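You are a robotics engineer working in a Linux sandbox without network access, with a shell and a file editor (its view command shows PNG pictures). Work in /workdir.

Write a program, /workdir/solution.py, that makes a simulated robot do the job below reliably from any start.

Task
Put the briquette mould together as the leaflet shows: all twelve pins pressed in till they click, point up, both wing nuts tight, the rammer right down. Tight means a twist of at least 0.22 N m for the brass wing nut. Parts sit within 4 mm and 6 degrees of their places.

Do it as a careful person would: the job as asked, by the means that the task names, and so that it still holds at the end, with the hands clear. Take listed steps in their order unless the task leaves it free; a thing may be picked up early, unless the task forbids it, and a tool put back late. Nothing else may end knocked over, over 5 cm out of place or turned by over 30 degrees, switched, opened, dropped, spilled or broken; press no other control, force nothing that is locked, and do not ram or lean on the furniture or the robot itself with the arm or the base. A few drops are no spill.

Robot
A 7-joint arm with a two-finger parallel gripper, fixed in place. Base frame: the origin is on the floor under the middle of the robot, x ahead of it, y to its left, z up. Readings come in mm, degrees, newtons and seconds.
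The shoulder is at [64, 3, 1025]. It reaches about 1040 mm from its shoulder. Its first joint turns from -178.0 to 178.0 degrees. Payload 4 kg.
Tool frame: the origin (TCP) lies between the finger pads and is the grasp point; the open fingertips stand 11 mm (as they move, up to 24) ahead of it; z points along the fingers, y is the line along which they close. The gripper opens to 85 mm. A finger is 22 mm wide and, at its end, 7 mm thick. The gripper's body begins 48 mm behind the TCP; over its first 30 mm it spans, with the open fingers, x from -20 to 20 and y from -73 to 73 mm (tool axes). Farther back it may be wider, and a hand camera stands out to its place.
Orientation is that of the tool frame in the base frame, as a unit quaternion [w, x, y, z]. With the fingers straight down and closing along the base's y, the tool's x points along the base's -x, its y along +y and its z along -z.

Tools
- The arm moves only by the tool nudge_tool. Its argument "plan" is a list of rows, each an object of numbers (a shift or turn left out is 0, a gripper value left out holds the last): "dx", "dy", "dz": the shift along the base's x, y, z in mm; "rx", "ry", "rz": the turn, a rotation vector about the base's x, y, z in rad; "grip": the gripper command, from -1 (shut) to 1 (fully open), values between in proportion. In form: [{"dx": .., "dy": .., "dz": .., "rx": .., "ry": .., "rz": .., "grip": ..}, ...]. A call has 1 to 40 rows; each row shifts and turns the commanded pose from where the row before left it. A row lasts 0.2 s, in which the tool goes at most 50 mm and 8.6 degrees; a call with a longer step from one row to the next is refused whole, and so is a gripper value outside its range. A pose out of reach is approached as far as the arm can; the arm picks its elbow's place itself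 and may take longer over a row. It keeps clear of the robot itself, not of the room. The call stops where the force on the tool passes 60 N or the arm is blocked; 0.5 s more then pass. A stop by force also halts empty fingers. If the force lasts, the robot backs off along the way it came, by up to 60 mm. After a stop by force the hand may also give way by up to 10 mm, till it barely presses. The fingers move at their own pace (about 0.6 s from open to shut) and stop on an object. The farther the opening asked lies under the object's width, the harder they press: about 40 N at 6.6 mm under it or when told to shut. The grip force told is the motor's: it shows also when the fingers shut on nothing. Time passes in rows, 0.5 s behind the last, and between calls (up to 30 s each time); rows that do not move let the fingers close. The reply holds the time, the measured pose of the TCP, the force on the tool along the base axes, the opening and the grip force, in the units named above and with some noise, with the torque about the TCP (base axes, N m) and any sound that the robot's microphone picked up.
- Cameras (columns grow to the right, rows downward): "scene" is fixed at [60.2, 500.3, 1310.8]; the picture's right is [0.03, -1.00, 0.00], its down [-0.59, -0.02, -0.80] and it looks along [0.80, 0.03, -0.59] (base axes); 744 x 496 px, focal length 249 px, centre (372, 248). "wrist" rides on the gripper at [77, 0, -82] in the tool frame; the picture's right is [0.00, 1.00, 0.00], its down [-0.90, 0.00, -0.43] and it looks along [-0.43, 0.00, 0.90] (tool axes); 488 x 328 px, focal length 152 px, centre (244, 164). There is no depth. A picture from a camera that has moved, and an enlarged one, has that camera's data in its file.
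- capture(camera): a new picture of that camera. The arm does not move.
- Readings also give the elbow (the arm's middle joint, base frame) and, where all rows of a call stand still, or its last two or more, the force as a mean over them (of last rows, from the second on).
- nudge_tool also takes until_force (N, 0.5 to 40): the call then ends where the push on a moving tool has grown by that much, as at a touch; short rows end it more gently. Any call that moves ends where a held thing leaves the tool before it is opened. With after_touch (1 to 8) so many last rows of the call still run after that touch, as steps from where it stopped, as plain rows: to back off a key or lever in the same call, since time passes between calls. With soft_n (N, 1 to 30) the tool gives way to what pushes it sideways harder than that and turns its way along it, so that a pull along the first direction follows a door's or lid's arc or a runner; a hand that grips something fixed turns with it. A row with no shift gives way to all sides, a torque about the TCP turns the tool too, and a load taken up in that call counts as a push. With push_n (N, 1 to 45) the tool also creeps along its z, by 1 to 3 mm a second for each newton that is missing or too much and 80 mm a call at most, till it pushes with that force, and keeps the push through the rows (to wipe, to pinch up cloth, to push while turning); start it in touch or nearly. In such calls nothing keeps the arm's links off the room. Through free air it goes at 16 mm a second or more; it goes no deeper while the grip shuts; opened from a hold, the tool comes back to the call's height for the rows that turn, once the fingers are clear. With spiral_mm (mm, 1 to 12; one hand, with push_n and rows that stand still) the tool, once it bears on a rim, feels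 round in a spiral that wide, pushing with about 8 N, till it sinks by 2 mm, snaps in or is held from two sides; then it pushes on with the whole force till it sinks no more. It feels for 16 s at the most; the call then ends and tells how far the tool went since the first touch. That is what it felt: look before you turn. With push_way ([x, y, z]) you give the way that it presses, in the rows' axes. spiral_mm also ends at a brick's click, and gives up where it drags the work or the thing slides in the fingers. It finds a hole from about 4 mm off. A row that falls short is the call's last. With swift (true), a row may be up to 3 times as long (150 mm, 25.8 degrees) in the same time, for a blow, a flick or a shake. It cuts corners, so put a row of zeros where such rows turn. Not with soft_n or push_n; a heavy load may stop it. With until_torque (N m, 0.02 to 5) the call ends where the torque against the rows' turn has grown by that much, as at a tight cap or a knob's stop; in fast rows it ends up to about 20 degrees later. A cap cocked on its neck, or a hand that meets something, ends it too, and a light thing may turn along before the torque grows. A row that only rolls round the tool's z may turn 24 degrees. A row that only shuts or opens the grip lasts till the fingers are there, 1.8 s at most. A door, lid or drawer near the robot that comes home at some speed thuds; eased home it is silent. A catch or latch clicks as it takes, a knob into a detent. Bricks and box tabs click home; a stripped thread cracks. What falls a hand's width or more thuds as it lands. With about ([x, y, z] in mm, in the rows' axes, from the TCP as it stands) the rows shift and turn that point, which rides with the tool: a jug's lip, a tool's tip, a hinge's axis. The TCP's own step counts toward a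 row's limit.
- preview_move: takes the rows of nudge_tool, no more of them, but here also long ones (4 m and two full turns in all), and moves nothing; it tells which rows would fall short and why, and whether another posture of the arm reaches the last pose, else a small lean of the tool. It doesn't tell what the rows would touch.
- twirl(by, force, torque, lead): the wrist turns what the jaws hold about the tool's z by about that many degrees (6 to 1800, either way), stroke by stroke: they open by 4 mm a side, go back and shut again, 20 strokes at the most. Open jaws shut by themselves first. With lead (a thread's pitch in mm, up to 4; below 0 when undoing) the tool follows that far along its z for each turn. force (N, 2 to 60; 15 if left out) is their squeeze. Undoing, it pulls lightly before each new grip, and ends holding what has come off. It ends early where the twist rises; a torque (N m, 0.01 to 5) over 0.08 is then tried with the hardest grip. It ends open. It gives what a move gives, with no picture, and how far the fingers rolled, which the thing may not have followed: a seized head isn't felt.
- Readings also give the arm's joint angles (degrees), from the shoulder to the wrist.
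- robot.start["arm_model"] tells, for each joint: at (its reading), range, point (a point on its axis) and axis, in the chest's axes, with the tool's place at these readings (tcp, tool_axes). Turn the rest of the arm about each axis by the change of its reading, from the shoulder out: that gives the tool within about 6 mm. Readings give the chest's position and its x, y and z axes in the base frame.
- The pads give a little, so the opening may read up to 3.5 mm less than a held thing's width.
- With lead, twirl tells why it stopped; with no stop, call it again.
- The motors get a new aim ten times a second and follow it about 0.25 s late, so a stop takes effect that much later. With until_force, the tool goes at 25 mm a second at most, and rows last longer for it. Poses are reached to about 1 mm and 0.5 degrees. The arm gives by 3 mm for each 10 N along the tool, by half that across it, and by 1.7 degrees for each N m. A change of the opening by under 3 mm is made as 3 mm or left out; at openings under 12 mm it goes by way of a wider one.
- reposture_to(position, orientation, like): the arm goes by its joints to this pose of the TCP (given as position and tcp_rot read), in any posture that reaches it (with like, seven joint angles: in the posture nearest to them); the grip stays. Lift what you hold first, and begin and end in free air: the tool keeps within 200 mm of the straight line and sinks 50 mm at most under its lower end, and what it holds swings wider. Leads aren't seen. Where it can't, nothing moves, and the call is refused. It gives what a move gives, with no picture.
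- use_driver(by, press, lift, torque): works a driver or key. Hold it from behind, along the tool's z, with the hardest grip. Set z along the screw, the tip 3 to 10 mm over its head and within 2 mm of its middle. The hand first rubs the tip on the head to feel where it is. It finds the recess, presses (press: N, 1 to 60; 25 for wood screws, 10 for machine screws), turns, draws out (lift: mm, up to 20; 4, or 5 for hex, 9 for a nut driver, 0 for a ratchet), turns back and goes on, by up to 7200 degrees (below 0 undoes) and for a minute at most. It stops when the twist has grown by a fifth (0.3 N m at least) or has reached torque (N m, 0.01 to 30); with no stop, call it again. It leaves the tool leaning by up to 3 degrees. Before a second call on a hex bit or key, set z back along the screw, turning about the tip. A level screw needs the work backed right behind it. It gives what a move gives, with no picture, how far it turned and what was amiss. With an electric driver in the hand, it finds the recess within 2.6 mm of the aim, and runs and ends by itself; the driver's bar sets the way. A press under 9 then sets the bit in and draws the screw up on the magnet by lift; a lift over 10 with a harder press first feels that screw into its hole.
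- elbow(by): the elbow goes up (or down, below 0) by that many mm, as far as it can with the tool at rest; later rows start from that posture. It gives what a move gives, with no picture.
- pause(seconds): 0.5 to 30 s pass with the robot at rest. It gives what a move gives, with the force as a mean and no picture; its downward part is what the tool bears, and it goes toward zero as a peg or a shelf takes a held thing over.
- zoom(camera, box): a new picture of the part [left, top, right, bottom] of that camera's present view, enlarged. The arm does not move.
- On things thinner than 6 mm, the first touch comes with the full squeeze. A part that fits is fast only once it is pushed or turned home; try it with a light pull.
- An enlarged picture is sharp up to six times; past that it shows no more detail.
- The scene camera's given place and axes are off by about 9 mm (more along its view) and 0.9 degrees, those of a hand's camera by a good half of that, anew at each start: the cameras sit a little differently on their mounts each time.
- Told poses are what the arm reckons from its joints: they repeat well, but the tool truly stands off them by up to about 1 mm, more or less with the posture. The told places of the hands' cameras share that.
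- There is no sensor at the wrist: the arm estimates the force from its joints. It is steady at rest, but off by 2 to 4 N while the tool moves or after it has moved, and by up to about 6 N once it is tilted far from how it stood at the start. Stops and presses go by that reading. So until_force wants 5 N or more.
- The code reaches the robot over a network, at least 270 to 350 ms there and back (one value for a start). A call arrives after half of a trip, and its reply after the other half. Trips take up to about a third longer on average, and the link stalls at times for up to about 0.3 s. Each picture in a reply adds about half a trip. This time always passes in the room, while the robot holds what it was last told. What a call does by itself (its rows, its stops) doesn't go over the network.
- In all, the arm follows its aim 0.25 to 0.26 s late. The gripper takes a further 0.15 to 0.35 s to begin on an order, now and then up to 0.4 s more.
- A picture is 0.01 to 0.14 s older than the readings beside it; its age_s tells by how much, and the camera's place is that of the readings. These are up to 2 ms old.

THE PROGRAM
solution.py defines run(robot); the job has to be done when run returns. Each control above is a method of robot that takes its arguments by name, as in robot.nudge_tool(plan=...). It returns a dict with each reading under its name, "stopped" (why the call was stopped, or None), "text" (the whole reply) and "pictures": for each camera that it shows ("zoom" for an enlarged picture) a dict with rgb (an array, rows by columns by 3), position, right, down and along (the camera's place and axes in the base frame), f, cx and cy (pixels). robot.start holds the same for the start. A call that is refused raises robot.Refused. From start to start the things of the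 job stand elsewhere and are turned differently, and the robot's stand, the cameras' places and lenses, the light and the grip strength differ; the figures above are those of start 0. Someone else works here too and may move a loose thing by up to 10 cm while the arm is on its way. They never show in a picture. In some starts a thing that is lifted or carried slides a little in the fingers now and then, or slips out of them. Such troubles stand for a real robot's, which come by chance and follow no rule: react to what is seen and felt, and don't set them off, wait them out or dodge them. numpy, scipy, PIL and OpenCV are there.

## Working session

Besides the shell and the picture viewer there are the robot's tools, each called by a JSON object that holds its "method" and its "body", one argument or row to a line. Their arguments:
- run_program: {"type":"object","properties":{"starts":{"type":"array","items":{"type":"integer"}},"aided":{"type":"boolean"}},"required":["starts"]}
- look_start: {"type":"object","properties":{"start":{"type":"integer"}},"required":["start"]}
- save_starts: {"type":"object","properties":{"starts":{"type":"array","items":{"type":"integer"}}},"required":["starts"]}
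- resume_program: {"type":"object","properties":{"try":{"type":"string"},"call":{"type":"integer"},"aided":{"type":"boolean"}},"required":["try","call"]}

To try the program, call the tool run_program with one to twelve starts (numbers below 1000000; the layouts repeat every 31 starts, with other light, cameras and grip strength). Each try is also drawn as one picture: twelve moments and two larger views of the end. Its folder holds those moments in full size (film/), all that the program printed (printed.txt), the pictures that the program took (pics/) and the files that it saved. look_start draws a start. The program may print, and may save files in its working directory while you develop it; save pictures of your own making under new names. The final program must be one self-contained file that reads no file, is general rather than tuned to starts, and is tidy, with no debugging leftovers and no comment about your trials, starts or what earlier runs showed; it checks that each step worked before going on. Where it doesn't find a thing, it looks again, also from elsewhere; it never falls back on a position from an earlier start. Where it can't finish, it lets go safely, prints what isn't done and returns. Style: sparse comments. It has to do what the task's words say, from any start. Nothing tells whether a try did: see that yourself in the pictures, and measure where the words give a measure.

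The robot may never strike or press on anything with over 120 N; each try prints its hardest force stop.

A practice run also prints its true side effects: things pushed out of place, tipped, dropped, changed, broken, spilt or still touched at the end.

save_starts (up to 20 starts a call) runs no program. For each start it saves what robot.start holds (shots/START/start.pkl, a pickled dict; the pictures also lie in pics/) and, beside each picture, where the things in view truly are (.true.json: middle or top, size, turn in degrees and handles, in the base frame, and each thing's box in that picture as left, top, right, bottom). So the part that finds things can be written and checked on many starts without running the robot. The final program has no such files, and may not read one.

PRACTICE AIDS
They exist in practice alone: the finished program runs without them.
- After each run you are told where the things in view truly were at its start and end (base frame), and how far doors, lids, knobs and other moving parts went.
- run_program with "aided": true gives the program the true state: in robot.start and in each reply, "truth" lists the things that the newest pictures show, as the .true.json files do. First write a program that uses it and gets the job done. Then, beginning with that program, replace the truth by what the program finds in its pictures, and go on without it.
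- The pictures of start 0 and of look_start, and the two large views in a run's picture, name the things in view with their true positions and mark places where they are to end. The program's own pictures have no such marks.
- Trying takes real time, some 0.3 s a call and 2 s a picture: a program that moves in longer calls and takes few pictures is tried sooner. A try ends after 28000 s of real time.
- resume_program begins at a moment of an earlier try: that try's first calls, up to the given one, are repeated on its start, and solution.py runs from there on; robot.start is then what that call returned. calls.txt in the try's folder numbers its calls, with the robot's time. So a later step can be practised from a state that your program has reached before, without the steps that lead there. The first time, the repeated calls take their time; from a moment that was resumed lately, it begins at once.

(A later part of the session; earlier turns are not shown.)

{"method": "run_program", "body": {
  "starts": [112,113,114,115,116,117,118,119,120,121,122,123]
}}

```text
start 112: the program ran to its end; ended at 1453 s after 637 calls; force stops 0; side effects: none; picture: runs/050_start112/film.png
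truly, at the start (base frame, mm): briquette lifter middle [760.0, 202.0, 767.0], turned -45.0 degrees; mould barrel middle [955.0, 213.0, 784.0], turned -45.0 degrees; coal rammer middle [592.0, 732.0, 801.0], turned 44.0 degrees; core pin middle [357.0, 527.0, 789.0], turned -45.0 degrees; core pin middle [388.0, 496.0, 789.0], turned -45.0 degrees; core pin middle [419.0, 465.0, 789.0], turned -45.0 degrees; core pin middle [450.0, 434.0, 789.0], turned -45.0 degrees; core pin middle [392.0, 562.0, 789.0], turned -45.0 degrees; core pin middle [423.0, 531.0, 789.0], turned -45.0 degrees; core pin middle [454.0, 500.0, 789.0], turned -45.0 degrees; core pin middle [486.0, 469.0, 789.0], turned -45.0 degrees; core pin middle [428.0, 598.0, 789.0], turned -45.0 degrees; core pin middle [459.0, 567.0, 789.0], turned -45.0 degrees; core pin middle [490.0, 535.0, 789.0], turned -45.0 degrees; core pin middle [521.0, 504.0, 789.0], turned -45.0 degrees; brass wing nut middle [763.0, 20.0, 743.0], turned -109.0 degrees
truly, at the end (base frame, mm): briquette lifter middle [608.0, 353.0, 787.0], turned -45.0 degrees; mould barrel middle [608.0, 354.0, 809.0], turned -46.0 degrees; coal rammer middle [609.0, 353.0, 830.0], turned 45.0 degrees; core pin middle [622.0, 320.0, 793.0], turned -47.0 degrees; core pin middle [642.0, 368.0, 793.0], turned -48.0 degrees; core pin middle [593.0, 354.0, 793.0], turned -45.0 degrees; core pin middle [623.0, 354.0, 793.0], turned -45.0 degrees; core pin middle [594.0, 320.0, 793.0], turned -42.0 degrees; core pin middle [642.0, 340.0, 793.0], turned -43.0 degrees; core pin middle [608.0, 339.0, 793.0], turned -45.0 degrees; core pin middle [608.0, 369.0, 793.0], turned -45.0 degrees; core pin middle [574.0, 340.0, 794.0], turned -81.0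 degrees; core pin middle [574.0, 368.0, 793.0], turned -42.0 degrees; core pin middle [594.0, 388.0, 793.0], turned -47.0 degrees; core pin middle [622.0, 388.0, 794.0], turned -43.0 degrees; brass wing nut middle [552.0, 411.0, 858.0], turned 26.0 degrees
The mould is assembled.

start 113: the program ran to its end; ended at 1361 s after 605 calls; force stops 0; side effects: none; picture: runs/050_start113/film.png
truly, at the start (base frame, mm): briquette lifter middle [605.0, 62.0, 767.0], turned 119.0 degrees; mould barrel middle [848.0, 106.0, 784.0], turned -45.0 degrees; coal rammer middle [447.0, 526.0, 805.0], turned -45.0 degrees; core pin middle [251.0, 421.0, 789.0], turned -45.0 degrees; core pin middle [282.0, 390.0, 789.0], turned -45.0 degrees; core pin middle [313.0, 359.0, 789.0], turned -45.0 degrees; core pin middle [344.0, 328.0, 789.0], turned -45.0 degrees; core pin middle [286.0, 456.0, 789.0], turned -45.0 degrees; core pin middle [317.0, 425.0, 789.0], turned -45.0 degrees; core pin middle [348.0, 394.0, 789.0], turned -45.0 degrees; core pin middle [380.0, 363.0, 789.0], turned -45.0 degrees; core pin middle [322.0, 492.0, 789.0], turned -45.0 degrees; core pin middle [353.0, 460.0, 789.0], turned -45.0 degrees; core pin middle [384.0, 429.0, 789.0], turned -45.0 degrees; core pin middle [415.0, 398.0, 789.0], turned -45.0 degrees; brass wing nut middle [758.0, -98.0, 755.0], turned -31.0 degrees
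truly, at the end (base frame, mm): briquette lifter middle [501.0, 247.0, 787.0], turned 135.0 degrees; mould barrel middle [502.0, 247.0, 809.0], turned -46.0 degrees; coal rammer middle [501.0, 248.0, 830.0], turned -45.0 degrees; core pin middle [516.0, 214.0, 793.0], turned -46.0 degrees; core pin middle [516.0, 281.0, 793.0], turned -44.0 degrees; core pin middle [487.0, 248.0, 794.0], turned -45.0 degrees; core pin middle [517.0, 248.0, 793.0], turned -45.0 degrees; core pin middle [488.0, 214.0, 794.0], turned -42.0 degrees; core pin middle [535.0, 234.0, 793.0], turned -42.0 degrees; core pin middle [502.0, 233.0, 793.0], turned -46.0 degrees; core pin middle [502.0, 263.0, 793.0], turned -45.0 degrees; core pin middle [468.0, 234.0, 793.0], turned -49.0 degrees; core pin middle [468.0, 262.0, 793.0], turned -41.0 degrees; core pin middle [488.0, 281.0, 793.0], turned -47.0 degrees; core pin middle [535.0, 262.0, 793.0], turned -48.0 degrees; brass wing nut middle [558.0, 191.0, 858.0], turned -112.0 degrees
Trying again: the nut 1 slipped from the fingers.
The mould is assembled.

start 114: the program ran to its end; ended at 1293 s after 573 calls; force stops 0; side effects: none; picture: runs/050_start114/film.png
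truly, at the start (base frame, mm): briquette lifter middle [513.0, 237.0, 767.0], turned -45.0 degrees; mould barrel middle [707.0, 248.0, 784.0], turned -45.0 degrees; coal rammer middle [259.0, 690.0, 805.0], turned 156.0 degrees; core pin middle [109.0, 562.0, 789.0], turned -45.0 degrees; core pin middle [141.0, 531.0, 789.0], turned -45.0 degrees; core pin middle [172.0, 500.0, 789.0], turned -45.0 degrees; core pin middle [203.0, 469.0, 789.0], turned -45.0 degrees; core pin middle [145.0, 598.0, 789.0], turned -45.0 degrees; core pin middle [176.0, 566.0, 789.0], turned -45.0 degrees; core pin middle [207.0, 535.0, 789.0], turned -45.0 degrees; core pin middle [238.0, 504.0, 789.0], turned -45.0 degrees; core pin middle [180.0, 633.0, 789.0], turned -45.0 degrees; core pin middle [211.0, 602.0, 789.0], turned -45.0 degrees; core pin middle [242.0, 571.0, 789.0], turned -45.0 degrees; core pin middle [273.0, 540.0, 789.0], turned -45.0 degrees; brass wing nut middle [631.0, 73.0, 755.0], turned 98.0 degrees
truly, at the end (base frame, mm): briquette lifter middle [360.0, 389.0, 787.0], turned 135.0 degrees; mould barrel middle [359.0, 389.0, 809.0], turned 135.0 degrees; coal rammer middle [359.0, 389.0, 830.0], turned 135.0 degrees; core pin middle [373.0, 355.0, 793.0], turned -48.0 degrees; core pin middle [374.0, 423.0, 793.0], turned -45.0 degrees; core pin middle [344.0, 389.0, 793.0], turned -45.0 degrees; core pin middle [375.0, 389.0, 793.0], turned -46.0 degrees; core pin middle [345.0, 355.0, 794.0], turned -44.0 degrees; core pin middle [346.0, 423.0, 793.0], turned -46.0 degrees; core pin middle [393.0, 403.0, 793.0], turned -45.0 degrees; core pin middle [360.0, 404.0, 793.0], turned -45.0 degrees; core pin middle [326.0, 375.0, 793.0], turned -47.0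 degrees; core pin middle [326.0, 403.0, 793.0], turned -44.0 degrees; core pin middle [393.0, 375.0, 793.0], turned -45.0 degrees; core pin middle [359.0, 374.0, 794.0], turned -45.0 degrees; brass wing nut middle [303.0, 446.0, 858.0], turned 56.0 degrees
The mould is assembled.

start 115: the program ran to its end; ended at 1377 s after 626 calls; force stops 0; side effects: none; picture: runs/050_start115/film.png
truly, at the start (base frame, mm): briquette lifter middle [618.0, 130.0, 767.0], turned -58.0 degrees; mould barrel middle [848.0, 177.0, 784.0], turned -45.0 degrees; coal rammer middle [473.0, 574.0, 805.0], turned -66.0 degrees; core pin middle [251.0, 492.0, 789.0], turned -45.0 degrees; core pin middle [282.0, 460.0, 789.0], turned -45.0 degrees; core pin middle [313.0, 429.0, 789.0], turned -45.0 degrees; core pin middle [344.0, 398.0, 789.0], turned -45.0 degrees; core pin middle [286.0, 527.0, 789.0], turned -45.0 degrees; core pin middle [317.0, 496.0, 789.0], turned -45.0 degrees; core pin middle [348.0, 465.0, 789.0], turned -45.0 degrees; core pin middle [380.0, 434.0, 789.0], turned -45.0 degrees; core pin middle [322.0, 562.0, 789.0], turned -45.0 degrees; core pin middle [353.0, 531.0, 789.0], turned -45.0 degrees; core pin middle [384.0, 500.0, 789.0], turned -45.0 degrees; core pin middle [415.0, 469.0, 789.0], turned -45.0 degrees; brass wing nut middle [694.0, -20.0, 755.0], turned -69.0 degrees
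truly, at the end (base frame, mm): briquette lifter middle [501.0, 317.0, 787.0], turned -45.0 degrees; mould barrel middle [501.0, 317.0, 809.0], turned -45.0 degrees; coal rammer middle [500.0, 318.0, 830.0], turned -45.0 degrees; core pin middle [515.0, 284.0, 793.0], turned -48.0 degrees; core pin middle [515.0, 352.0, 793.0], turned -43.0 degrees; core pin middle [486.0, 318.0, 794.0], turned -45.0 degrees; core pin middle [517.0, 318.0, 793.0], turned -45.0 degrees; core pin middle [487.0, 284.0, 794.0], turned -42.0 degrees; core pin middle [487.0, 352.0, 793.0], turned -48.0 degrees; core pin middle [501.0, 303.0, 793.0], turned -45.0 degrees; core pin middle [501.0, 333.0, 793.0], turned -45.0 degrees; core pin middle [468.0, 304.0, 794.0], turned -49.0 degrees; core pin middle [468.0, 332.0, 793.0], turned -42.0 degrees; core pin middle [535.0, 304.0, 793.0], turned -38.0 degrees; core pin middle [535.0, 332.0, 793.0], turned -48.0 degrees; brass wing nut middle [445.0, 375.0, 858.0], turned -137.0 degrees
Trying again: the pin 4 slipped from the fingers.
The mould is assembled.

start 116: the program ran to its end; ended at 1669 s after 722 calls; force stops 0; side effects: none; picture: runs/050_start116/film.png
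truly, at the start (base frame, mm): briquette lifter middle [725.0, 237.0, 767.0], turned -45.0 degrees; mould barrel middle [919.0, 248.0, 784.0], turned -45.0 degrees; coal rammer middle [565.0, 686.0, 805.0], turned 148.0 degrees; core pin middle [322.0, 562.0, 789.0], turned -45.0 degrees; core pin middle [353.0, 531.0, 789.0], turned -45.0 degrees; core pin middle [384.0, 500.0, 789.0], turned -45.0 degrees; core pin middle [415.0, 469.0, 789.0], turned -45.0 degrees; core pin middle [357.0, 598.0, 789.0], turned -45.0 degrees; core pin middle [388.0, 567.0, 789.0], turned -45.0 degrees; core pin middle [419.0, 535.0, 789.0], turned -45.0 degrees; core pin middle [450.0, 504.0, 789.0], turned -45.0 degrees; core pin middle [392.0, 633.0, 789.0], turned -45.0 degrees; core pin middle [423.0, 602.0, 789.0], turned -45.0 degrees; core pin middle [454.0, 571.0, 789.0], turned -45.0 degrees; core pin middle [486.0, 540.0, 789.0], turned -45.0 degrees; brass wing nut middle [756.0, 139.0, 755.0], turned 0.0 degrees
truly, at the end (base frame, mm): briquette lifter middle [572.0, 389.0, 787.0], turned -45.0 degrees; mould barrel middle [573.0, 390.0, 809.0], turned -46.0 degrees; coal rammer middle [572.0, 388.0, 830.0], turned 135.0 degrees; core pin middle [539.0, 375.0, 793.0], turned 73.0 degrees; core pin middle [587.0, 423.0, 793.0], turned -36.0 degrees; core pin middle [558.0, 389.0, 793.0], turned -45.0 degrees; core pin middle [588.0, 389.0, 793.0], turned -45.0 degrees; core pin middle [539.0, 403.0, 793.0], turned -39.0 degrees; core pin middle [606.0, 375.0, 793.0], turned -44.0 degrees; core pin middle [573.0, 374.0, 793.0], turned -45.0 degrees; core pin middle [573.0, 404.0, 794.0], turned -45.0 degrees; core pin middle [559.0, 356.0, 794.0], turned -39.0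 degrees; core pin middle [587.0, 355.0, 793.0], turned 9.0 degrees; core pin middle [559.0, 423.0, 793.0], turned -76.0 degrees; core pin middle [607.0, 403.0, 793.0], turned -53.0 degrees; brass wing nut middle [516.0, 446.0, 858.0], turned -139.0 degrees
Trying again: the pin 8 slipped from the fingers.
Trying again: the pin 11 slipped from the fingers.
The mould is assembled.

start 117: the program ran to its end; ended at 1507 s after 665 calls; force stops 0; side effects: none; picture: runs/050_start117/film.png
truly, at the start (base frame, mm): briquette lifter middle [589.0, 193.0, 767.0], turned -64.0 degrees; mould barrel middle [875.0, 148.0, 784.0], turned 172.0 degrees; coal rammer middle [403.0, 607.0, 805.0], turned -44.0 degrees; core pin middle [215.0, 527.0, 789.0], turned -45.0 degrees; core pin middle [247.0, 496.0, 789.0], turned -45.0 degrees; core pin middle [278.0, 465.0, 789.0], turned -45.0 degrees; core pin middle [309.0, 434.0, 789.0], turned -45.0 degrees; core pin middle [251.0, 562.0, 789.0], turned -45.0 degrees; core pin middle [282.0, 531.0, 789.0], turned -45.0 degrees; core pin middle [313.0, 500.0, 789.0], turned -45.0 degrees; core pin middle [344.0, 469.0, 789.0], turned -45.0 degrees; core pin middle [286.0, 598.0, 789.0], turned -45.0 degrees; core pin middle [317.0, 567.0, 789.0], turned -45.0 degrees; core pin middle [348.0, 535.0, 789.0], turned -45.0 degrees; core pin middle [380.0, 504.0, 789.0], turned -45.0 degrees; brass wing nut middle [680.0, 42.0, 755.0], turned 116.0 degrees
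truly, at the end (base frame, mm): briquette lifter middle [466.0, 354.0, 787.0], turned -45.0 degrees; mould barrel middle [467.0, 354.0, 809.0], turned 134.0 degrees; coal rammer middle [466.0, 354.0, 830.0], turned -45.0 degrees; core pin middle [480.0, 320.0, 793.0], turned -49.0 degrees; core pin middle [480.0, 387.0, 794.0], turned -41.0 degrees; core pin middle [451.0, 354.0, 793.0], turned -45.0 degrees; core pin middle [481.0, 354.0, 793.0], turned -45.0 degrees; core pin middle [452.0, 320.0, 794.0], turned -41.0 degrees; core pin middle [452.0, 388.0, 793.0], turned -49.0 degrees; core pin middle [500.0, 368.0, 793.0], turned -50.0 degrees; core pin middle [466.0, 369.0, 793.0], turned -45.0 degrees; core pin middle [432.0, 340.0, 793.0], turned -50.0 degrees; core pin middle [433.0, 368.0, 793.0], turned -42.0 degrees; core pin middle [500.0, 340.0, 793.0], turned -41.0 degrees; core pin middle [466.0, 339.0, 793.0], turned -46.0 degrees; brass wing nut middle [522.0, 297.0, 858.0], turned 122.0 degrees
The mould is assembled.

start 118: the program ran to its end; ended at 1366 s after 616 calls; force stops 0; side effects: none; picture: runs/050_start118/film.png
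truly, at the start (base frame, mm): briquette lifter middle [695.0, 133.0, 767.0], turned 69.0 degrees; mould barrel middle [919.0, 177.0, 784.0], turned -45.0 degrees; coal rammer middle [523.0, 607.0, 805.0], turned 130.0 degrees; core pin middle [322.0, 492.0, 789.0], turned -45.0 degrees; core pin middle [353.0, 460.0, 789.0], turned -45.0 degrees; core pin middle [384.0, 429.0, 789.0], turned -45.0 degrees; core pin middle [415.0, 398.0, 789.0], turned -45.0 degrees; core pin middle [357.0, 527.0, 789.0], turned -45.0 degrees; core pin middle [388.0, 496.0, 789.0], turned -45.0 degrees; core pin middle [419.0, 465.0, 789.0], turned -45.0 degrees; core pin middle [450.0, 434.0, 789.0], turned -45.0 degrees; core pin middle [392.0, 562.0, 789.0], turned -45.0 degrees; core pin middle [423.0, 531.0, 789.0], turned -45.0 degrees; core pin middle [454.0, 500.0, 789.0], turned -45.0 degrees; core pin middle [486.0, 469.0, 789.0], turned -45.0 degrees; brass wing nut middle [759.0, -17.0, 755.0], turned 50.0 degrees
truly, at the end (base frame, mm): briquette lifter middle [571.0, 318.0, 787.0], turned -46.0 degrees; mould barrel middle [570.0, 318.0, 809.0], turned -46.0 degrees; coal rammer middle [571.0, 318.0, 830.0], turned 134.0 degrees; core pin middle [585.0, 284.0, 793.0], turned -47.0 degrees; core pin middle [586.0, 352.0, 793.0], turned -44.0 degrees; core pin middle [556.0, 318.0, 793.0], turned -46.0 degrees; core pin middle [587.0, 318.0, 793.0], turned -45.0 degrees; core pin middle [557.0, 285.0, 793.0], turned -42.0 degrees; core pin middle [605.0, 304.0, 793.0], turned -44.0 degrees; core pin middle [571.0, 303.0, 793.0], turned -46.0 degrees; core pin middle [572.0, 333.0, 793.0], turned -46.0 degrees; core pin middle [538.0, 305.0, 793.0], turned -49.0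 degrees; core pin middle [538.0, 333.0, 793.0], turned -42.0 degrees; core pin middle [558.0, 352.0, 793.0], turned -47.0 degrees; core pin middle [605.0, 332.0, 793.0], turned -48.0 degrees; brass wing nut middle [628.0, 261.0, 858.0], turned -66.0 degrees
The mould is assembled.

start 119: the program ran to its end; ended at 1411 s after 634 calls; force stops 0; side effects: none; picture: runs/050_start119/film.png
truly, at the start (base frame, mm): briquette lifter middle [725.0, 237.0, 767.0], turned -45.0 degrees; mould barrel middle [950.0, 190.0, 784.0], turned -70.0 degrees; coal rammer middle [575.0, 687.0, 805.0], turned 41.0 degrees; core pin middle [322.0, 562.0, 789.0], turned -45.0 degrees; core pin middle [353.0, 531.0, 789.0], turned -45.0 degrees; core pin middle [384.0, 500.0, 789.0], turned -45.0 degrees; core pin middle [415.0, 469.0, 789.0], turned -45.0 degrees; core pin middle [357.0, 598.0, 789.0], turned -45.0 degrees; core pin middle [388.0, 567.0, 789.0], turned -45.0 degrees; core pin middle [419.0, 535.0, 789.0], turned -45.0 degrees; core pin middle [450.0, 504.0, 789.0], turned -45.0 degrees; core pin middle [392.0, 633.0, 789.0], turned -45.0 degrees; core pin middle [423.0, 602.0, 789.0], turned -45.0 degrees; core pin middle [454.0, 571.0, 789.0], turned -45.0 degrees; core pin middle [486.0, 540.0, 789.0], turned -45.0 degrees; brass wing nut middle [738.0, 42.0, 743.0], turned 59.0 degrees
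truly, at the end (base frame, mm): briquette lifter middle [572.0, 388.0, 787.0], turned -45.0 degrees; mould barrel middle [572.0, 389.0, 809.0], turned -46.0 degrees; coal rammer middle [572.0, 388.0, 830.0], turned 45.0 degrees; core pin middle [586.0, 355.0, 794.0], turned -47.0 degrees; core pin middle [586.0, 423.0, 794.0], turned -44.0 degrees; core pin middle [557.0, 389.0, 793.0], turned -45.0 degrees; core pin middle [587.0, 389.0, 793.0], turned -45.0 degrees; core pin middle [558.0, 355.0, 793.0], turned -43.0 degrees; core pin middle [606.0, 375.0, 793.0], turned -43.0 degrees; core pin middle [572.0, 374.0, 793.0], turned -46.0 degrees; core pin middle [572.0, 404.0, 793.0], turned -46.0 degrees; core pin middle [538.0, 375.0, 793.0], turned -84.0 degrees; core pin middle [538.0, 403.0, 793.0], turned -127.0 degrees; core pin middle [558.0, 423.0, 794.0], turned -78.0 degrees; core pin middle [606.0, 403.0, 793.0], turned -47.0 degrees; brass wing nut middle [516.0, 446.0, 858.0], turned 16.0 degrees
The mould is assembled.

start 120: the program ran to its end; ended at 1382 s after 637 calls; force stops 0; side effects: none; picture: runs/050_start120/film.png
truly, at the start (base frame, mm): briquette lifter middle [689.0, 273.0, 767.0], turned -45.0 degrees; mould barrel middle [952.0, 220.0, 784.0], turned 131.0 degrees; coal rammer middle [512.0, 668.0, 805.0], turned -148.0 degrees; core pin middle [286.0, 598.0, 789.0], turned -45.0 degrees; core pin middle [317.0, 567.0, 789.0], turned -45.0 degrees; core pin middle [348.0, 535.0, 789.0], turned -45.0 degrees; core pin middle [380.0, 504.0, 789.0], turned -45.0 degrees; core pin middle [321.0, 633.0, 789.0], turned -45.0 degrees; core pin middle [353.0, 602.0, 789.0], turned -45.0 degrees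; core pin middle [384.0, 571.0, 789.0], turned -45.0 degrees; core pin middle [415.0, 540.0, 789.0], turned -45.0 degrees; core pin middle [357.0, 668.0, 789.0], turned -45.0 degrees; core pin middle [388.0, 637.0, 789.0], turned -45.0 degrees; core pin middle [419.0, 606.0, 789.0], turned -45.0 degrees; core pin middle [450.0, 575.0, 789.0], turned -45.0 degrees; brass wing nut middle [758.0, 102.0, 755.0], turned -155.0 degrees
truly, at the end (base frame, mm): briquette lifter middle [537.0, 424.0, 787.0], turned -45.0 degrees; mould barrel middle [538.0, 425.0, 809.0], turned 135.0 degrees; coal rammer middle [537.0, 424.0, 830.0], turned -135.0 degrees; core pin middle [551.0, 391.0, 793.0], turned -49.0 degrees; core pin middle [552.0, 458.0, 793.0], turned -42.0 degrees; core pin middle [522.0, 425.0, 794.0], turned -46.0 degrees; core pin middle [553.0, 424.0, 793.0], turned -44.0 degrees; core pin middle [523.0, 391.0, 793.0], turned -42.0 degrees; core pin middle [524.0, 458.0, 793.0], turned -48.0 degrees; core pin middle [537.0, 409.0, 793.0], turned -46.0 degrees; core pin middle [538.0, 440.0, 793.0], turned -46.0 degrees; core pin middle [504.0, 411.0, 793.0], turned -86.0 degrees; core pin middle [504.0, 439.0, 793.0], turned -130.0 degrees; core pin middle [571.0, 410.0, 793.0], turned -128.0 degrees; core pin middle [571.0, 438.0, 793.0], turned 11.0 degrees; brass wing nut middle [594.0, 368.0, 858.0], turned 97.0 degrees
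Trying again: the pin 3 slipped from the fingers.
The mould is assembled.

start 121: the program ran to its end; ended at 1484 s after 677 calls; force stops 0; side effects: none; picture: runs/050_start121/film.png
truly, at the start (base frame, mm): briquette lifter middle [732.0, 199.0, 767.0], turned 149.0 degrees; mould barrel middle [1013.0, 153.0, 784.0], turned -52.0 degrees; coal rammer middle [593.0, 619.0, 805.0], turned -27.0 degrees; core pin middle [357.0, 527.0, 789.0], turned -45.0 degrees; core pin middle [388.0, 496.0, 789.0], turned -45.0 degrees; core pin middle [419.0, 465.0, 789.0], turned -45.0 degrees; core pin middle [450.0, 434.0, 789.0], turned -45.0 degrees; core pin middle [392.0, 562.0, 789.0], turned -45.0 degrees; core pin middle [423.0, 531.0, 789.0], turned -45.0 degrees; core pin middle [454.0, 500.0, 789.0], turned -45.0 degrees; core pin middle [486.0, 469.0, 789.0], turned -45.0 degrees; core pin middle [428.0, 598.0, 789.0], turned -45.0 degrees; core pin middle [459.0, 567.0, 789.0], turned -45.0 degrees; core pin middle [490.0, 535.0, 789.0], turned -45.0 degrees; core pin middle [521.0, 504.0, 789.0], turned -45.0 degrees; brass wing nut middle [845.0, 22.0, 755.0], turned 169.0 degrees
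truly, at the end (base frame, mm): briquette lifter middle [609.0, 355.0, 787.0], turned 135.0 degrees; mould barrel middle [610.0, 355.0, 809.0], turned -46.0 degrees; coal rammer middle [609.0, 355.0, 830.0], turned -46.0 degrees; core pin middle [623.0, 321.0, 793.0], turned -47.0 degrees; core pin middle [643.0, 369.0, 793.0], turned -46.0 degrees; core pin middle [594.0, 355.0, 793.0], turned -45.0 degrees; core pin middle [625.0, 355.0, 793.0], turned -45.0 degrees; core pin middle [595.0, 321.0, 794.0], turned -43.0 degrees; core pin middle [643.0, 341.0, 793.0], turned -43.0 degrees; core pin middle [609.0, 340.0, 793.0], turned -45.0 degrees; core pin middle [610.0, 370.0, 793.0], turned -46.0 degrees; core pin middle [576.0, 341.0, 794.0], turned -81.0 degrees; core pin middle [576.0, 369.0, 793.0], turned -44.0 degrees; core pin middle [596.0, 389.0, 793.0], turned -47.0 degrees; core pin middle [624.0, 388.0, 793.0], turned -45.0 degrees; brass wing nut middle [666.0, 298.0, 858.0], turned 125.0 degrees
Trying again: the barrel slipped from the fingers.
Trying again: a wing nut was not seen on its stud.
Trying again: a wing nut was not seen on its stud.
The mould is assembled.

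start 122: the program ran to its end; ended at 1384 s after 612 calls; force stops 0; side effects: none; picture: runs/050_start122/film.png
truly, at the start (base frame, mm): briquette lifter middle [669.0, 183.0, 767.0], turned 129.0 degrees; mould barrel middle [964.0, 166.0, 784.0], turned -51.0 degrees; coal rammer middle [509.0, 586.0, 805.0], turned 72.0 degrees; core pin middle [286.0, 527.0, 789.0], turned -45.0 degrees; core pin middle [317.0, 496.0, 789.0], turned -45.0 degrees; core pin middle [348.0, 465.0, 789.0], turned -45.0 degrees; core pin middle [380.0, 434.0, 789.0], turned -45.0 degrees; core pin middle [322.0, 562.0, 789.0], turned -45.0 degrees; core pin middle [353.0, 531.0, 789.0], turned -45.0 degrees; core pin middle [384.0, 500.0, 789.0], turned -45.0 degrees; core pin middle [415.0, 469.0, 789.0], turned -45.0 degrees; core pin middle [357.0, 598.0, 789.0], turned -45.0 degrees; core pin middle [388.0, 567.0, 789.0], turned -45.0 degrees; core pin middle [419.0, 535.0, 789.0], turned -45.0 degrees; core pin middle [450.0, 504.0, 789.0], turned -45.0 degrees; brass wing nut middle [784.0, -4.0, 755.0], turned 30.0 degrees
truly, at the end (base frame, mm): briquette lifter middle [538.0, 354.0, 787.0], turned 135.0 degrees; mould barrel middle [539.0, 353.0, 809.0], turned -45.0 degrees; coal rammer middle [538.0, 355.0, 830.0], turned 45.0 degrees; core pin middle [552.0, 320.0, 793.0], turned -46.0 degrees; core pin middle [552.0, 388.0, 793.0], turned -42.0 degrees; core pin middle [523.0, 354.0, 793.0], turned -45.0 degrees; core pin middle [553.0, 354.0, 793.0], turned -45.0 degrees; core pin middle [524.0, 320.0, 794.0], turned -41.0 degrees; core pin middle [524.0, 388.0, 793.0], turned -48.0 degrees; core pin middle [538.0, 339.0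, 793.0], turned -45.0 degrees; core pin middle [538.0, 369.0, 793.0], turned -46.0 degrees; core pin middle [504.0, 340.0, 793.0], turned -49.0 degrees; core pin middle [504.0, 368.0, 793.0], turned -41.0 degrees; core pin middle [572.0, 340.0, 793.0], turned -41.0 degrees; core pin middle [572.0, 368.0, 794.0], turned -48.0 degrees; brass wing nut middle [481.0, 411.0, 858.0], turned 49.0 degrees
The mould is assembled.

start 123: the program ran to its end; ended at 1452 s after 655 calls; force stops 0; side effects: none; picture: runs/050_start123/film.png
truly, at the start (base frame, mm): briquette lifter middle [655.0, 153.0, 767.0], turned -62.0 degrees; mould barrel middle [923.0, 170.0, 784.0], turned -31.0 degrees; coal rammer middle [517.0, 609.0, 805.0], turned 51.0 degrees; core pin middle [286.0, 527.0, 789.0], turned -45.0 degrees; core pin middle [317.0, 496.0, 789.0], turned -45.0 degrees; core pin middle [349.0, 465.0, 789.0], turned -45.0 degrees; core pin middle [380.0, 433.0, 789.0], turned -45.0 degrees; core pin middle [322.0, 562.0, 789.0], turned -45.0 degrees; core pin middle [353.0, 531.0, 789.0], turned -45.0 degrees; core pin middle [384.0, 500.0, 789.0], turned -45.0 degrees; core pin middle [415.0, 469.0, 789.0], turned -45.0 degrees; core pin middle [357.0, 598.0, 789.0], turned -45.0 degrees; core pin middle [388.0, 566.0, 789.0], turned -45.0 degrees; core pin middle [419.0, 535.0, 789.0], turned -45.0 degrees; core pin middle [450.0, 504.0, 789.0], turned -45.0 degrees; brass wing nut middle [794.0, 41.0, 755.0], turned 132.0 degrees
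truly, at the end (base frame, mm): briquette lifter middle [537.0, 354.0, 787.0], turned -45.0 degrees; mould barrel middle [537.0, 355.0, 809.0], turned -46.0 degrees; coal rammer middle [537.0, 355.0, 830.0], turned 45.0 degrees; core pin middle [552.0, 321.0, 793.0], turned -48.0 degrees; core pin middle [552.0, 388.0, 793.0], turned -44.0 degrees; core pin middle [523.0, 355.0, 794.0], turned -45.0 degrees; core pin middle [553.0, 354.0, 794.0], turned -45.0 degrees; core pin middle [524.0, 321.0, 793.0], turned -42.0 degrees; core pin middle [524.0, 388.0, 794.0], turned -48.0 degrees; core pin middle [538.0, 339.0, 793.0], turned -45.0 degrees; core pin middle [538.0, 370.0, 794.0], turned -46.0 degrees; core pin middle [504.0, 341.0, 793.0], turned -47.0 degrees; core pin middle [504.0, 369.0, 793.0], turned -41.0 degrees; core pin middle [571.0, 340.0, 793.0], turned -44.0 degrees; core pin middle [572.0, 368.0, 793.0], turned -47.0 degrees; brass wing nut middle [594.0, 298.0, 858.0], turned 119.0 degrees
The mould is assembled.
```

```bash
cd /workdir; cmp solution.py /tmp/final_v3.py && echo same; ls runs | tail -15; cat /tmp/sheet.py; ls runs/050_start112; ls runs/050_start112/pics | tail
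```

```text
same
048_start109
048_start110
049_start109
050_start112
050_start113
050_start114
050_start115
050_start116
050_start117
050_start118
050_start119
050_start120
050_start121
050_start122
050_start123
import cv2,glob,sys,numpy as np,os
def sheet(run,lo,hi,cols=8,w=200,out='/tmp/a.png',every=1):
    fs=sorted((int(os.path.basename(f).split('_')[0]),f) for f in glob.glob(f'runs/{run}/pics/*.png'))
    fs=[f for f in fs if lo<=f[0]<=hi][::every]; h=w*2//3; ims=[]
    for n,f in fs:
        im=cv2.resize(cv2.imread(f),(w,h),interpolation=cv2.INTER_AREA); cv2.putText(im,str(n),(3,14),0,0.5,(255,0,0),2); ims.append(im)
    ims+=[ims[0]*0]*(-len(ims)%cols)
    cv2.imwrite(out,np.vstack([np.hstack(ims[i:i+cols]) for i in range(0,len(ims),cols)])); print(len(fs))
if __name__=='__main__': sheet(sys.argv[1],*map(int,sys.argv[2:]))
calls.txt
film
film.png
pics
printed.txt
solution.py
677_zoom.json
677_zoom.png
682_zoom.json
682_zoom.png
686_zoom.json
686_zoom.png
688_zoom.json
688_zoom.png
689_zoom.json
689_zoom.png
```

```bash
cd /workdir; ls runs/050_start112/film; cat runs/050_start121/printed.txt; python - <<'E'
import cv2,glob
for f in sorted(glob.glob('runs/050_start112/film/*')): print(f, cv2.imread(f).shape if f.endswith('png') or f.endswith('jpg') else '')
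print(cv2.imread('runs/050_start112/film.png').shape)
E
```

```text
00_0s.png
01_56s.png
02_96s.png
03_158s.png
04_221s.png
05_346s.png
06_484s.png
07_709s.png
08_833s.png
09_1029s.png
10_1203s.png
11_1453s.png
Trying again: the barrel slipped from the fingers.
Trying again: a wing nut was not seen on its stud.
Trying again: a wing nut was not seen on its stud.
The mould is assembled.
runs/050_start112/film/00_0s.png (400, 640, 3)
runs/050_start112/film/01_56s.png (400, 640, 3)
runs/050_start112/film/02_96s.png (400, 640, 3)
runs/050_start112/film/03_158s.png (400, 640, 3)
runs/050_start112/film/04_221s.png (400, 640, 3)
runs/050_start112/film/05_346s.png (400, 640, 3)
runs/050_start112/film/06_484s.png (400, 640, 3)
runs/050_start112/film/07_709s.png (400, 640, 3)
runs/050_start112/film/08_833s.png (400, 640, 3)
runs/050_start112/film/09_1029s.png (400, 640, 3)
runs/050_start112/film/10_1203s.png (400, 640, 3)
runs/050_start112/film/11_1453s.png (400, 640, 3)
(1000, 1280, 3)
```

View /workdir/runs/050_start121/film.png

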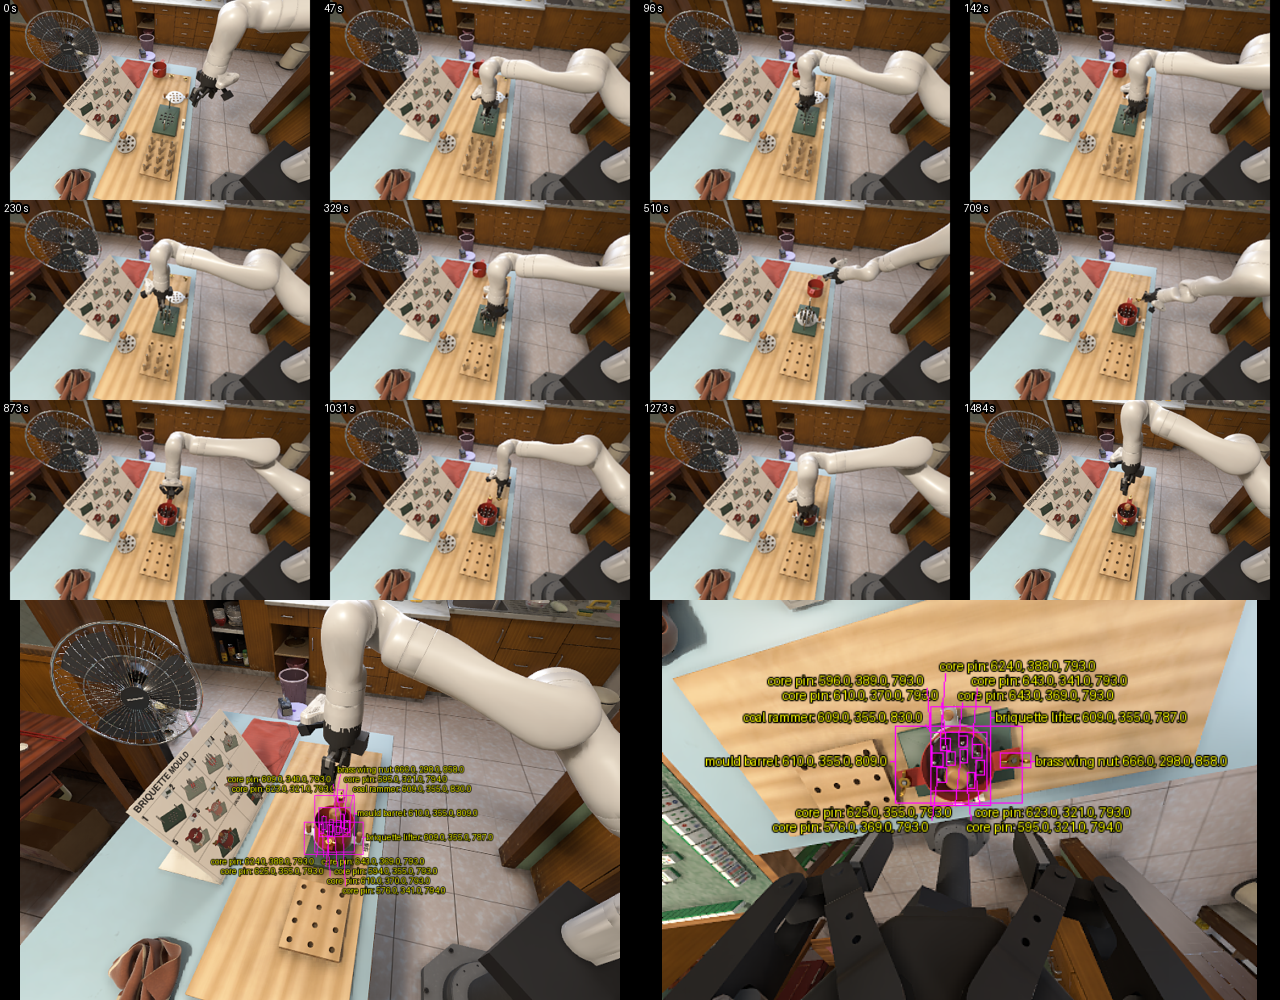

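```bash
cd /workdir; python /tmp/sheet.py 050_start121 640 900 6 260; tail -60 runs/050_start121/calls.txt | cut -c1-170
```

```text
20
618 1367.1 s nudge_tool
619 1369.0 s nudge_tool
620 1370.6 s nudge_tool
621 1370.9 s zoom
622 1372.8 s nudge_tool
623 1374.0 s nudge_tool
624 1375.9 s nudge_tool
625 1382.9 s nudge_tool
626 1384.8 s nudge_tool
627 1385.1 s zoom
628 1390.3 s nudge_tool
629 1391.5 s nudge_tool
630 1393.4 s nudge_tool
631 1395.7 s nudge_tool
632 1397.6 s nudge_tool
633 1399.2 s nudge_tool
634 1400.9 s nudge_tool
635 1401.2 s zoom
636 1402.8 s nudge_tool
637 1404.5 s nudge_tool
638 1408.4 s reposture_to
639 1410.6 s nudge_tool
640 1410.9 s zoom
641 1413.3 s nudge_tool
642 1414.5 s nudge_tool
643 1414.9 s zoom
644 1416.5 s nudge_tool
645 1417.7 s nudge_tool
646 1420.3 s nudge_tool
647 1422.3 s nudge_tool
648 1424.2 s nudge_tool
649 1426.5 s nudge_tool
650 1428.2 s nudge_tool
651 1428.5 s zoom
652 1430.1 s nudge_tool
653 1433.1 s nudge_tool
654 1433.5 s zoom
655 1436.2 s nudge_tool
656 1436.5 s zoom
657 1440.0 s nudge_tool
658 1440.3 s zoom
659 1445.3 s nudge_tool
660 1445.7 s zoom
661 1449.9 s nudge_tool
662 1450.2 s zoom
663 1453.0 s nudge_tool
664 1454.8 s nudge_tool
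665 1456.4 s nudge_tool
666 1456.7 s zoom
667 1463.2 s nudge_tool
668 1463.5 s zoom
669 1464.0 s zoom
670 1465.3 s nudge_tool
671 1471.4 s nudge_tool
672 1473.1 s nudge_tool
673 1474.9 s nudge_tool
674 1477.5 s nudge_tool
675 1480.5 s nudge_tool
676 1481.8 s nudge_tool
677 1483.4 s nudge_tool
```

View /tmp/a.png

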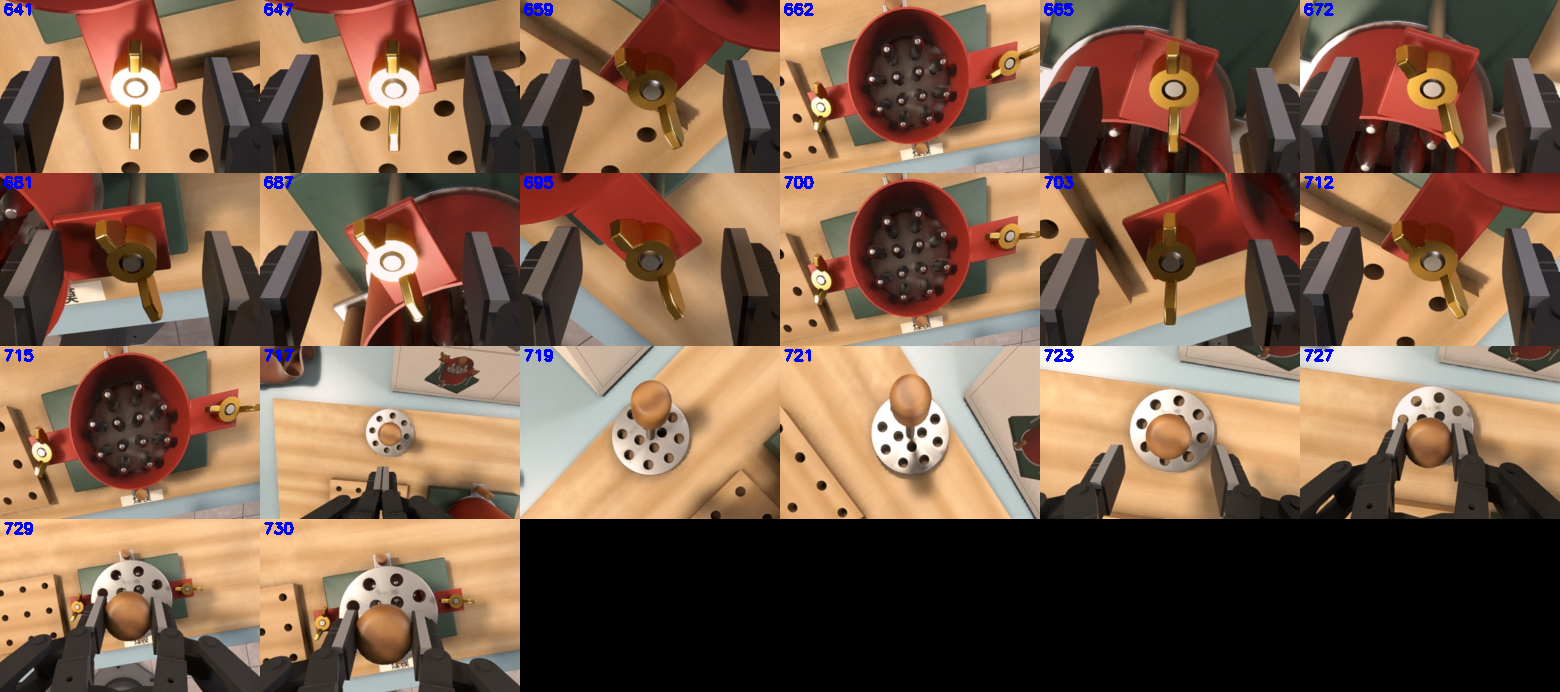

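```bash
cd /workdir; grep -n "not seen on its stud" -B32 -A12 solution.py | sed -n 1,140p; grep -n "def see_nut" -A45 solution.py
```

```text
2247-            if best[1] < 0.75:
2248-                best = max(best, fit([view], NUT, known @ turn(z=a), (0.5, 0.5, 5, 0.5, 0.5, 10), (3, 2, 1, 1)), key=lambda f: f[1])
2249-        self.things[name] = stand(np.r_[axis[:2], best[0][2, 3]], yaw_of(best[0]))
2250-        return best[1] > 0.45
2251-
2252-    def go_to_nut(self, name, x):
2253-        self.follow_base()
2254-        axis, T = self.on_base(x, 0), self.things[name]
2255-        az = self.arm.azimuth(axis)
2256-        self.travel(down(np.r_[axis[:2], T[2, 3] + 35], az + wrap(yaw_of(T) - az, 180)), 50)
2257-        return True
2258-
2259-    def stroke(self, name, axis, most, step, torque=0.55):
2260-        """Takes the nut on its stud by the hub and turns it by that much at most, down if positive.
2261-
2262-        Returns the turn, and if it was stopped."""
2263-        arm, T, az, way = self.arm, self.things[name], self.arm.azimuth(axis), np.sign(most)
2264-        roll = 70 * way + wrap(yaw_of(T) - az - 70 * way, 180)
2265-        back, goal = arm.roll_of(arm.aim) - az - roll, down(T[:3, 3] + (3 + tip_ahead(16.6)) * UP, az + roll)
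2266-        rolls = [arm.aim @ turn(z=a) for a in np.linspace(0, back, int(abs(back) / 23) + 2)[1:]]
2267-        arm.run(rolls + arm.path(rolls[-1], goal, 15, 5) + [goal])
2268-        arm.settle()
2269-        arm.run([goal] * 2)
2270-        arm.grip(0)
2271-        stopped = self.twist(axis, -way * min(abs(most), 100 + way * roll), step, until_torque=torque)
2272-        by = az + roll - arm.roll_of(arm.pose)
2273-        self.things[name] = T @ stand(-PITCH * by / 360 * UP, -by)
2274-        return by, stopped
2275-
2276-    def open_on_nut(self, name, axis):
2277-        self.arm.grip(50)
2278-        if not self.see_nut(name, axis):
2279:            raise Snag("a wing nut was not seen on its stud")
2280-        return self.things[name][2, 3] - self.level(NUT_SEAT)
2281-
2282-    def run_down(self, name, x):
2283-        """Turns the nut till it is just over the barrel's ear. Tightened by itself, it would cock the barrel."""
2284-        axis, heights = self.on_base(x, 0), np.zeros(0)
2285-        for _ in range(30):
2286-            heights = np.r_[heights[-6:], self.open_on_nut(name, axis)]
2287-            left = (np.median(heights) - 0.8) / PITCH * 360
2288-            by, stopped = self.stroke(name, axis, min(left, 179), 12) if left > 25 else (0, True)
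2289-            heights -= PITCH * by / 360
2290-            if stopped:
2291-                self.arm.grip(50)
2242:    def see_nut(self, name, axis):
2243-        """Measures the height and turn of the nut on its stud. False if it is not there."""
2244-        known = stand(np.r_[axis[:2], self.things[name][2, 3]], yaw_of(self.things[name]))
2245-        view, best = self.arm.look(known[:3, 3] + NUT_MIDDLE, 30), (known, 0.0)
2246-        for a in (0, 30, -30, 60, -60, 90):
2247-            if best[1] < 0.75:
2248-                best = max(best, fit([view], NUT, known @ turn(z=a), (0.5, 0.5, 5, 0.5, 0.5, 10), (3, 2, 1, 1)), key=lambda f: f[1])
2249-        self.things[name] = stand(np.r_[axis[:2], best[0][2, 3]], yaw_of(best[0]))
2250-        return best[1] > 0.45
2251-
2252-    def go_to_nut(self, name, x):
2253-        self.follow_base()
2254-        axis, T = self.on_base(x, 0), self.things[name]
2255-        az = self.arm.azimuth(axis)
2256-        self.travel(down(np.r_[axis[:2], T[2, 3] + 35], az + wrap(yaw_of(T) - az, 180)), 50)
2257-        return True
2258-
2259-    def stroke(self, name, axis, most, step, torque=0.55):
2260-        """Takes the nut on its stud by the hub and turns it by that much at most, down if positive.
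2261-
2262-        Returns the turn, and if it was stopped."""
2263-        arm, T, az, way = self.arm, self.things[name], self.arm.azimuth(axis), np.sign(most)
2264-        roll = 70 * way + wrap(yaw_of(T) - az - 70 * way, 180)
2265-        back, goal = arm.roll_of(arm.aim) - az - roll, down(T[:3, 3] + (3 + tip_ahead(16.6)) * UP, az + roll)
2266-        rolls = [arm.aim @ turn(z=a) for a in np.linspace(0, back, int(abs(back) / 23) + 2)[1:]]
2267-        arm.run(rolls + arm.path(rolls[-1], goal, 15, 5) + [goal])
2268-        arm.settle()
2269-        arm.run([goal] * 2)
2270-        arm.grip(0)
2271-        stopped = self.twist(axis, -way * min(abs(most), 100 + way * roll), step, until_torque=torque)
2272-        by = az + roll - arm.roll_of(arm.pose)
2273-        self.things[name] = T @ stand(-PITCH * by / 360 * UP, -by)
2274-        return by, stopped
2275-
2276-    def open_on_nut(self, name, axis):
2277-        self.arm.grip(50)
2278-        if not self.see_nut(name, axis):
2279-            raise Snag("a wing nut was not seen on its stud")
2280-        return self.things[name][2, 3] - self.level(NUT_SEAT)
2281-
2282-    def run_down(self, name, x):
2283-        """Turns the nut till it is just over the barrel's ear. Tightened by itself, it would cock the barrel."""
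2284-        axis, heights = self.on_base(x, 0), np.zeros(0)
2285-        for _ in range(30):
2286-            heights = np.r_[heights[-6:], self.open_on_nut(name, axis)]
2287-            left = (np.median(heights) - 0.8) / PITCH * 360
```

```bash
cd /workdir; python /tmp/sheet.py 050_start121 400 640 8 195
```

```text
53
```

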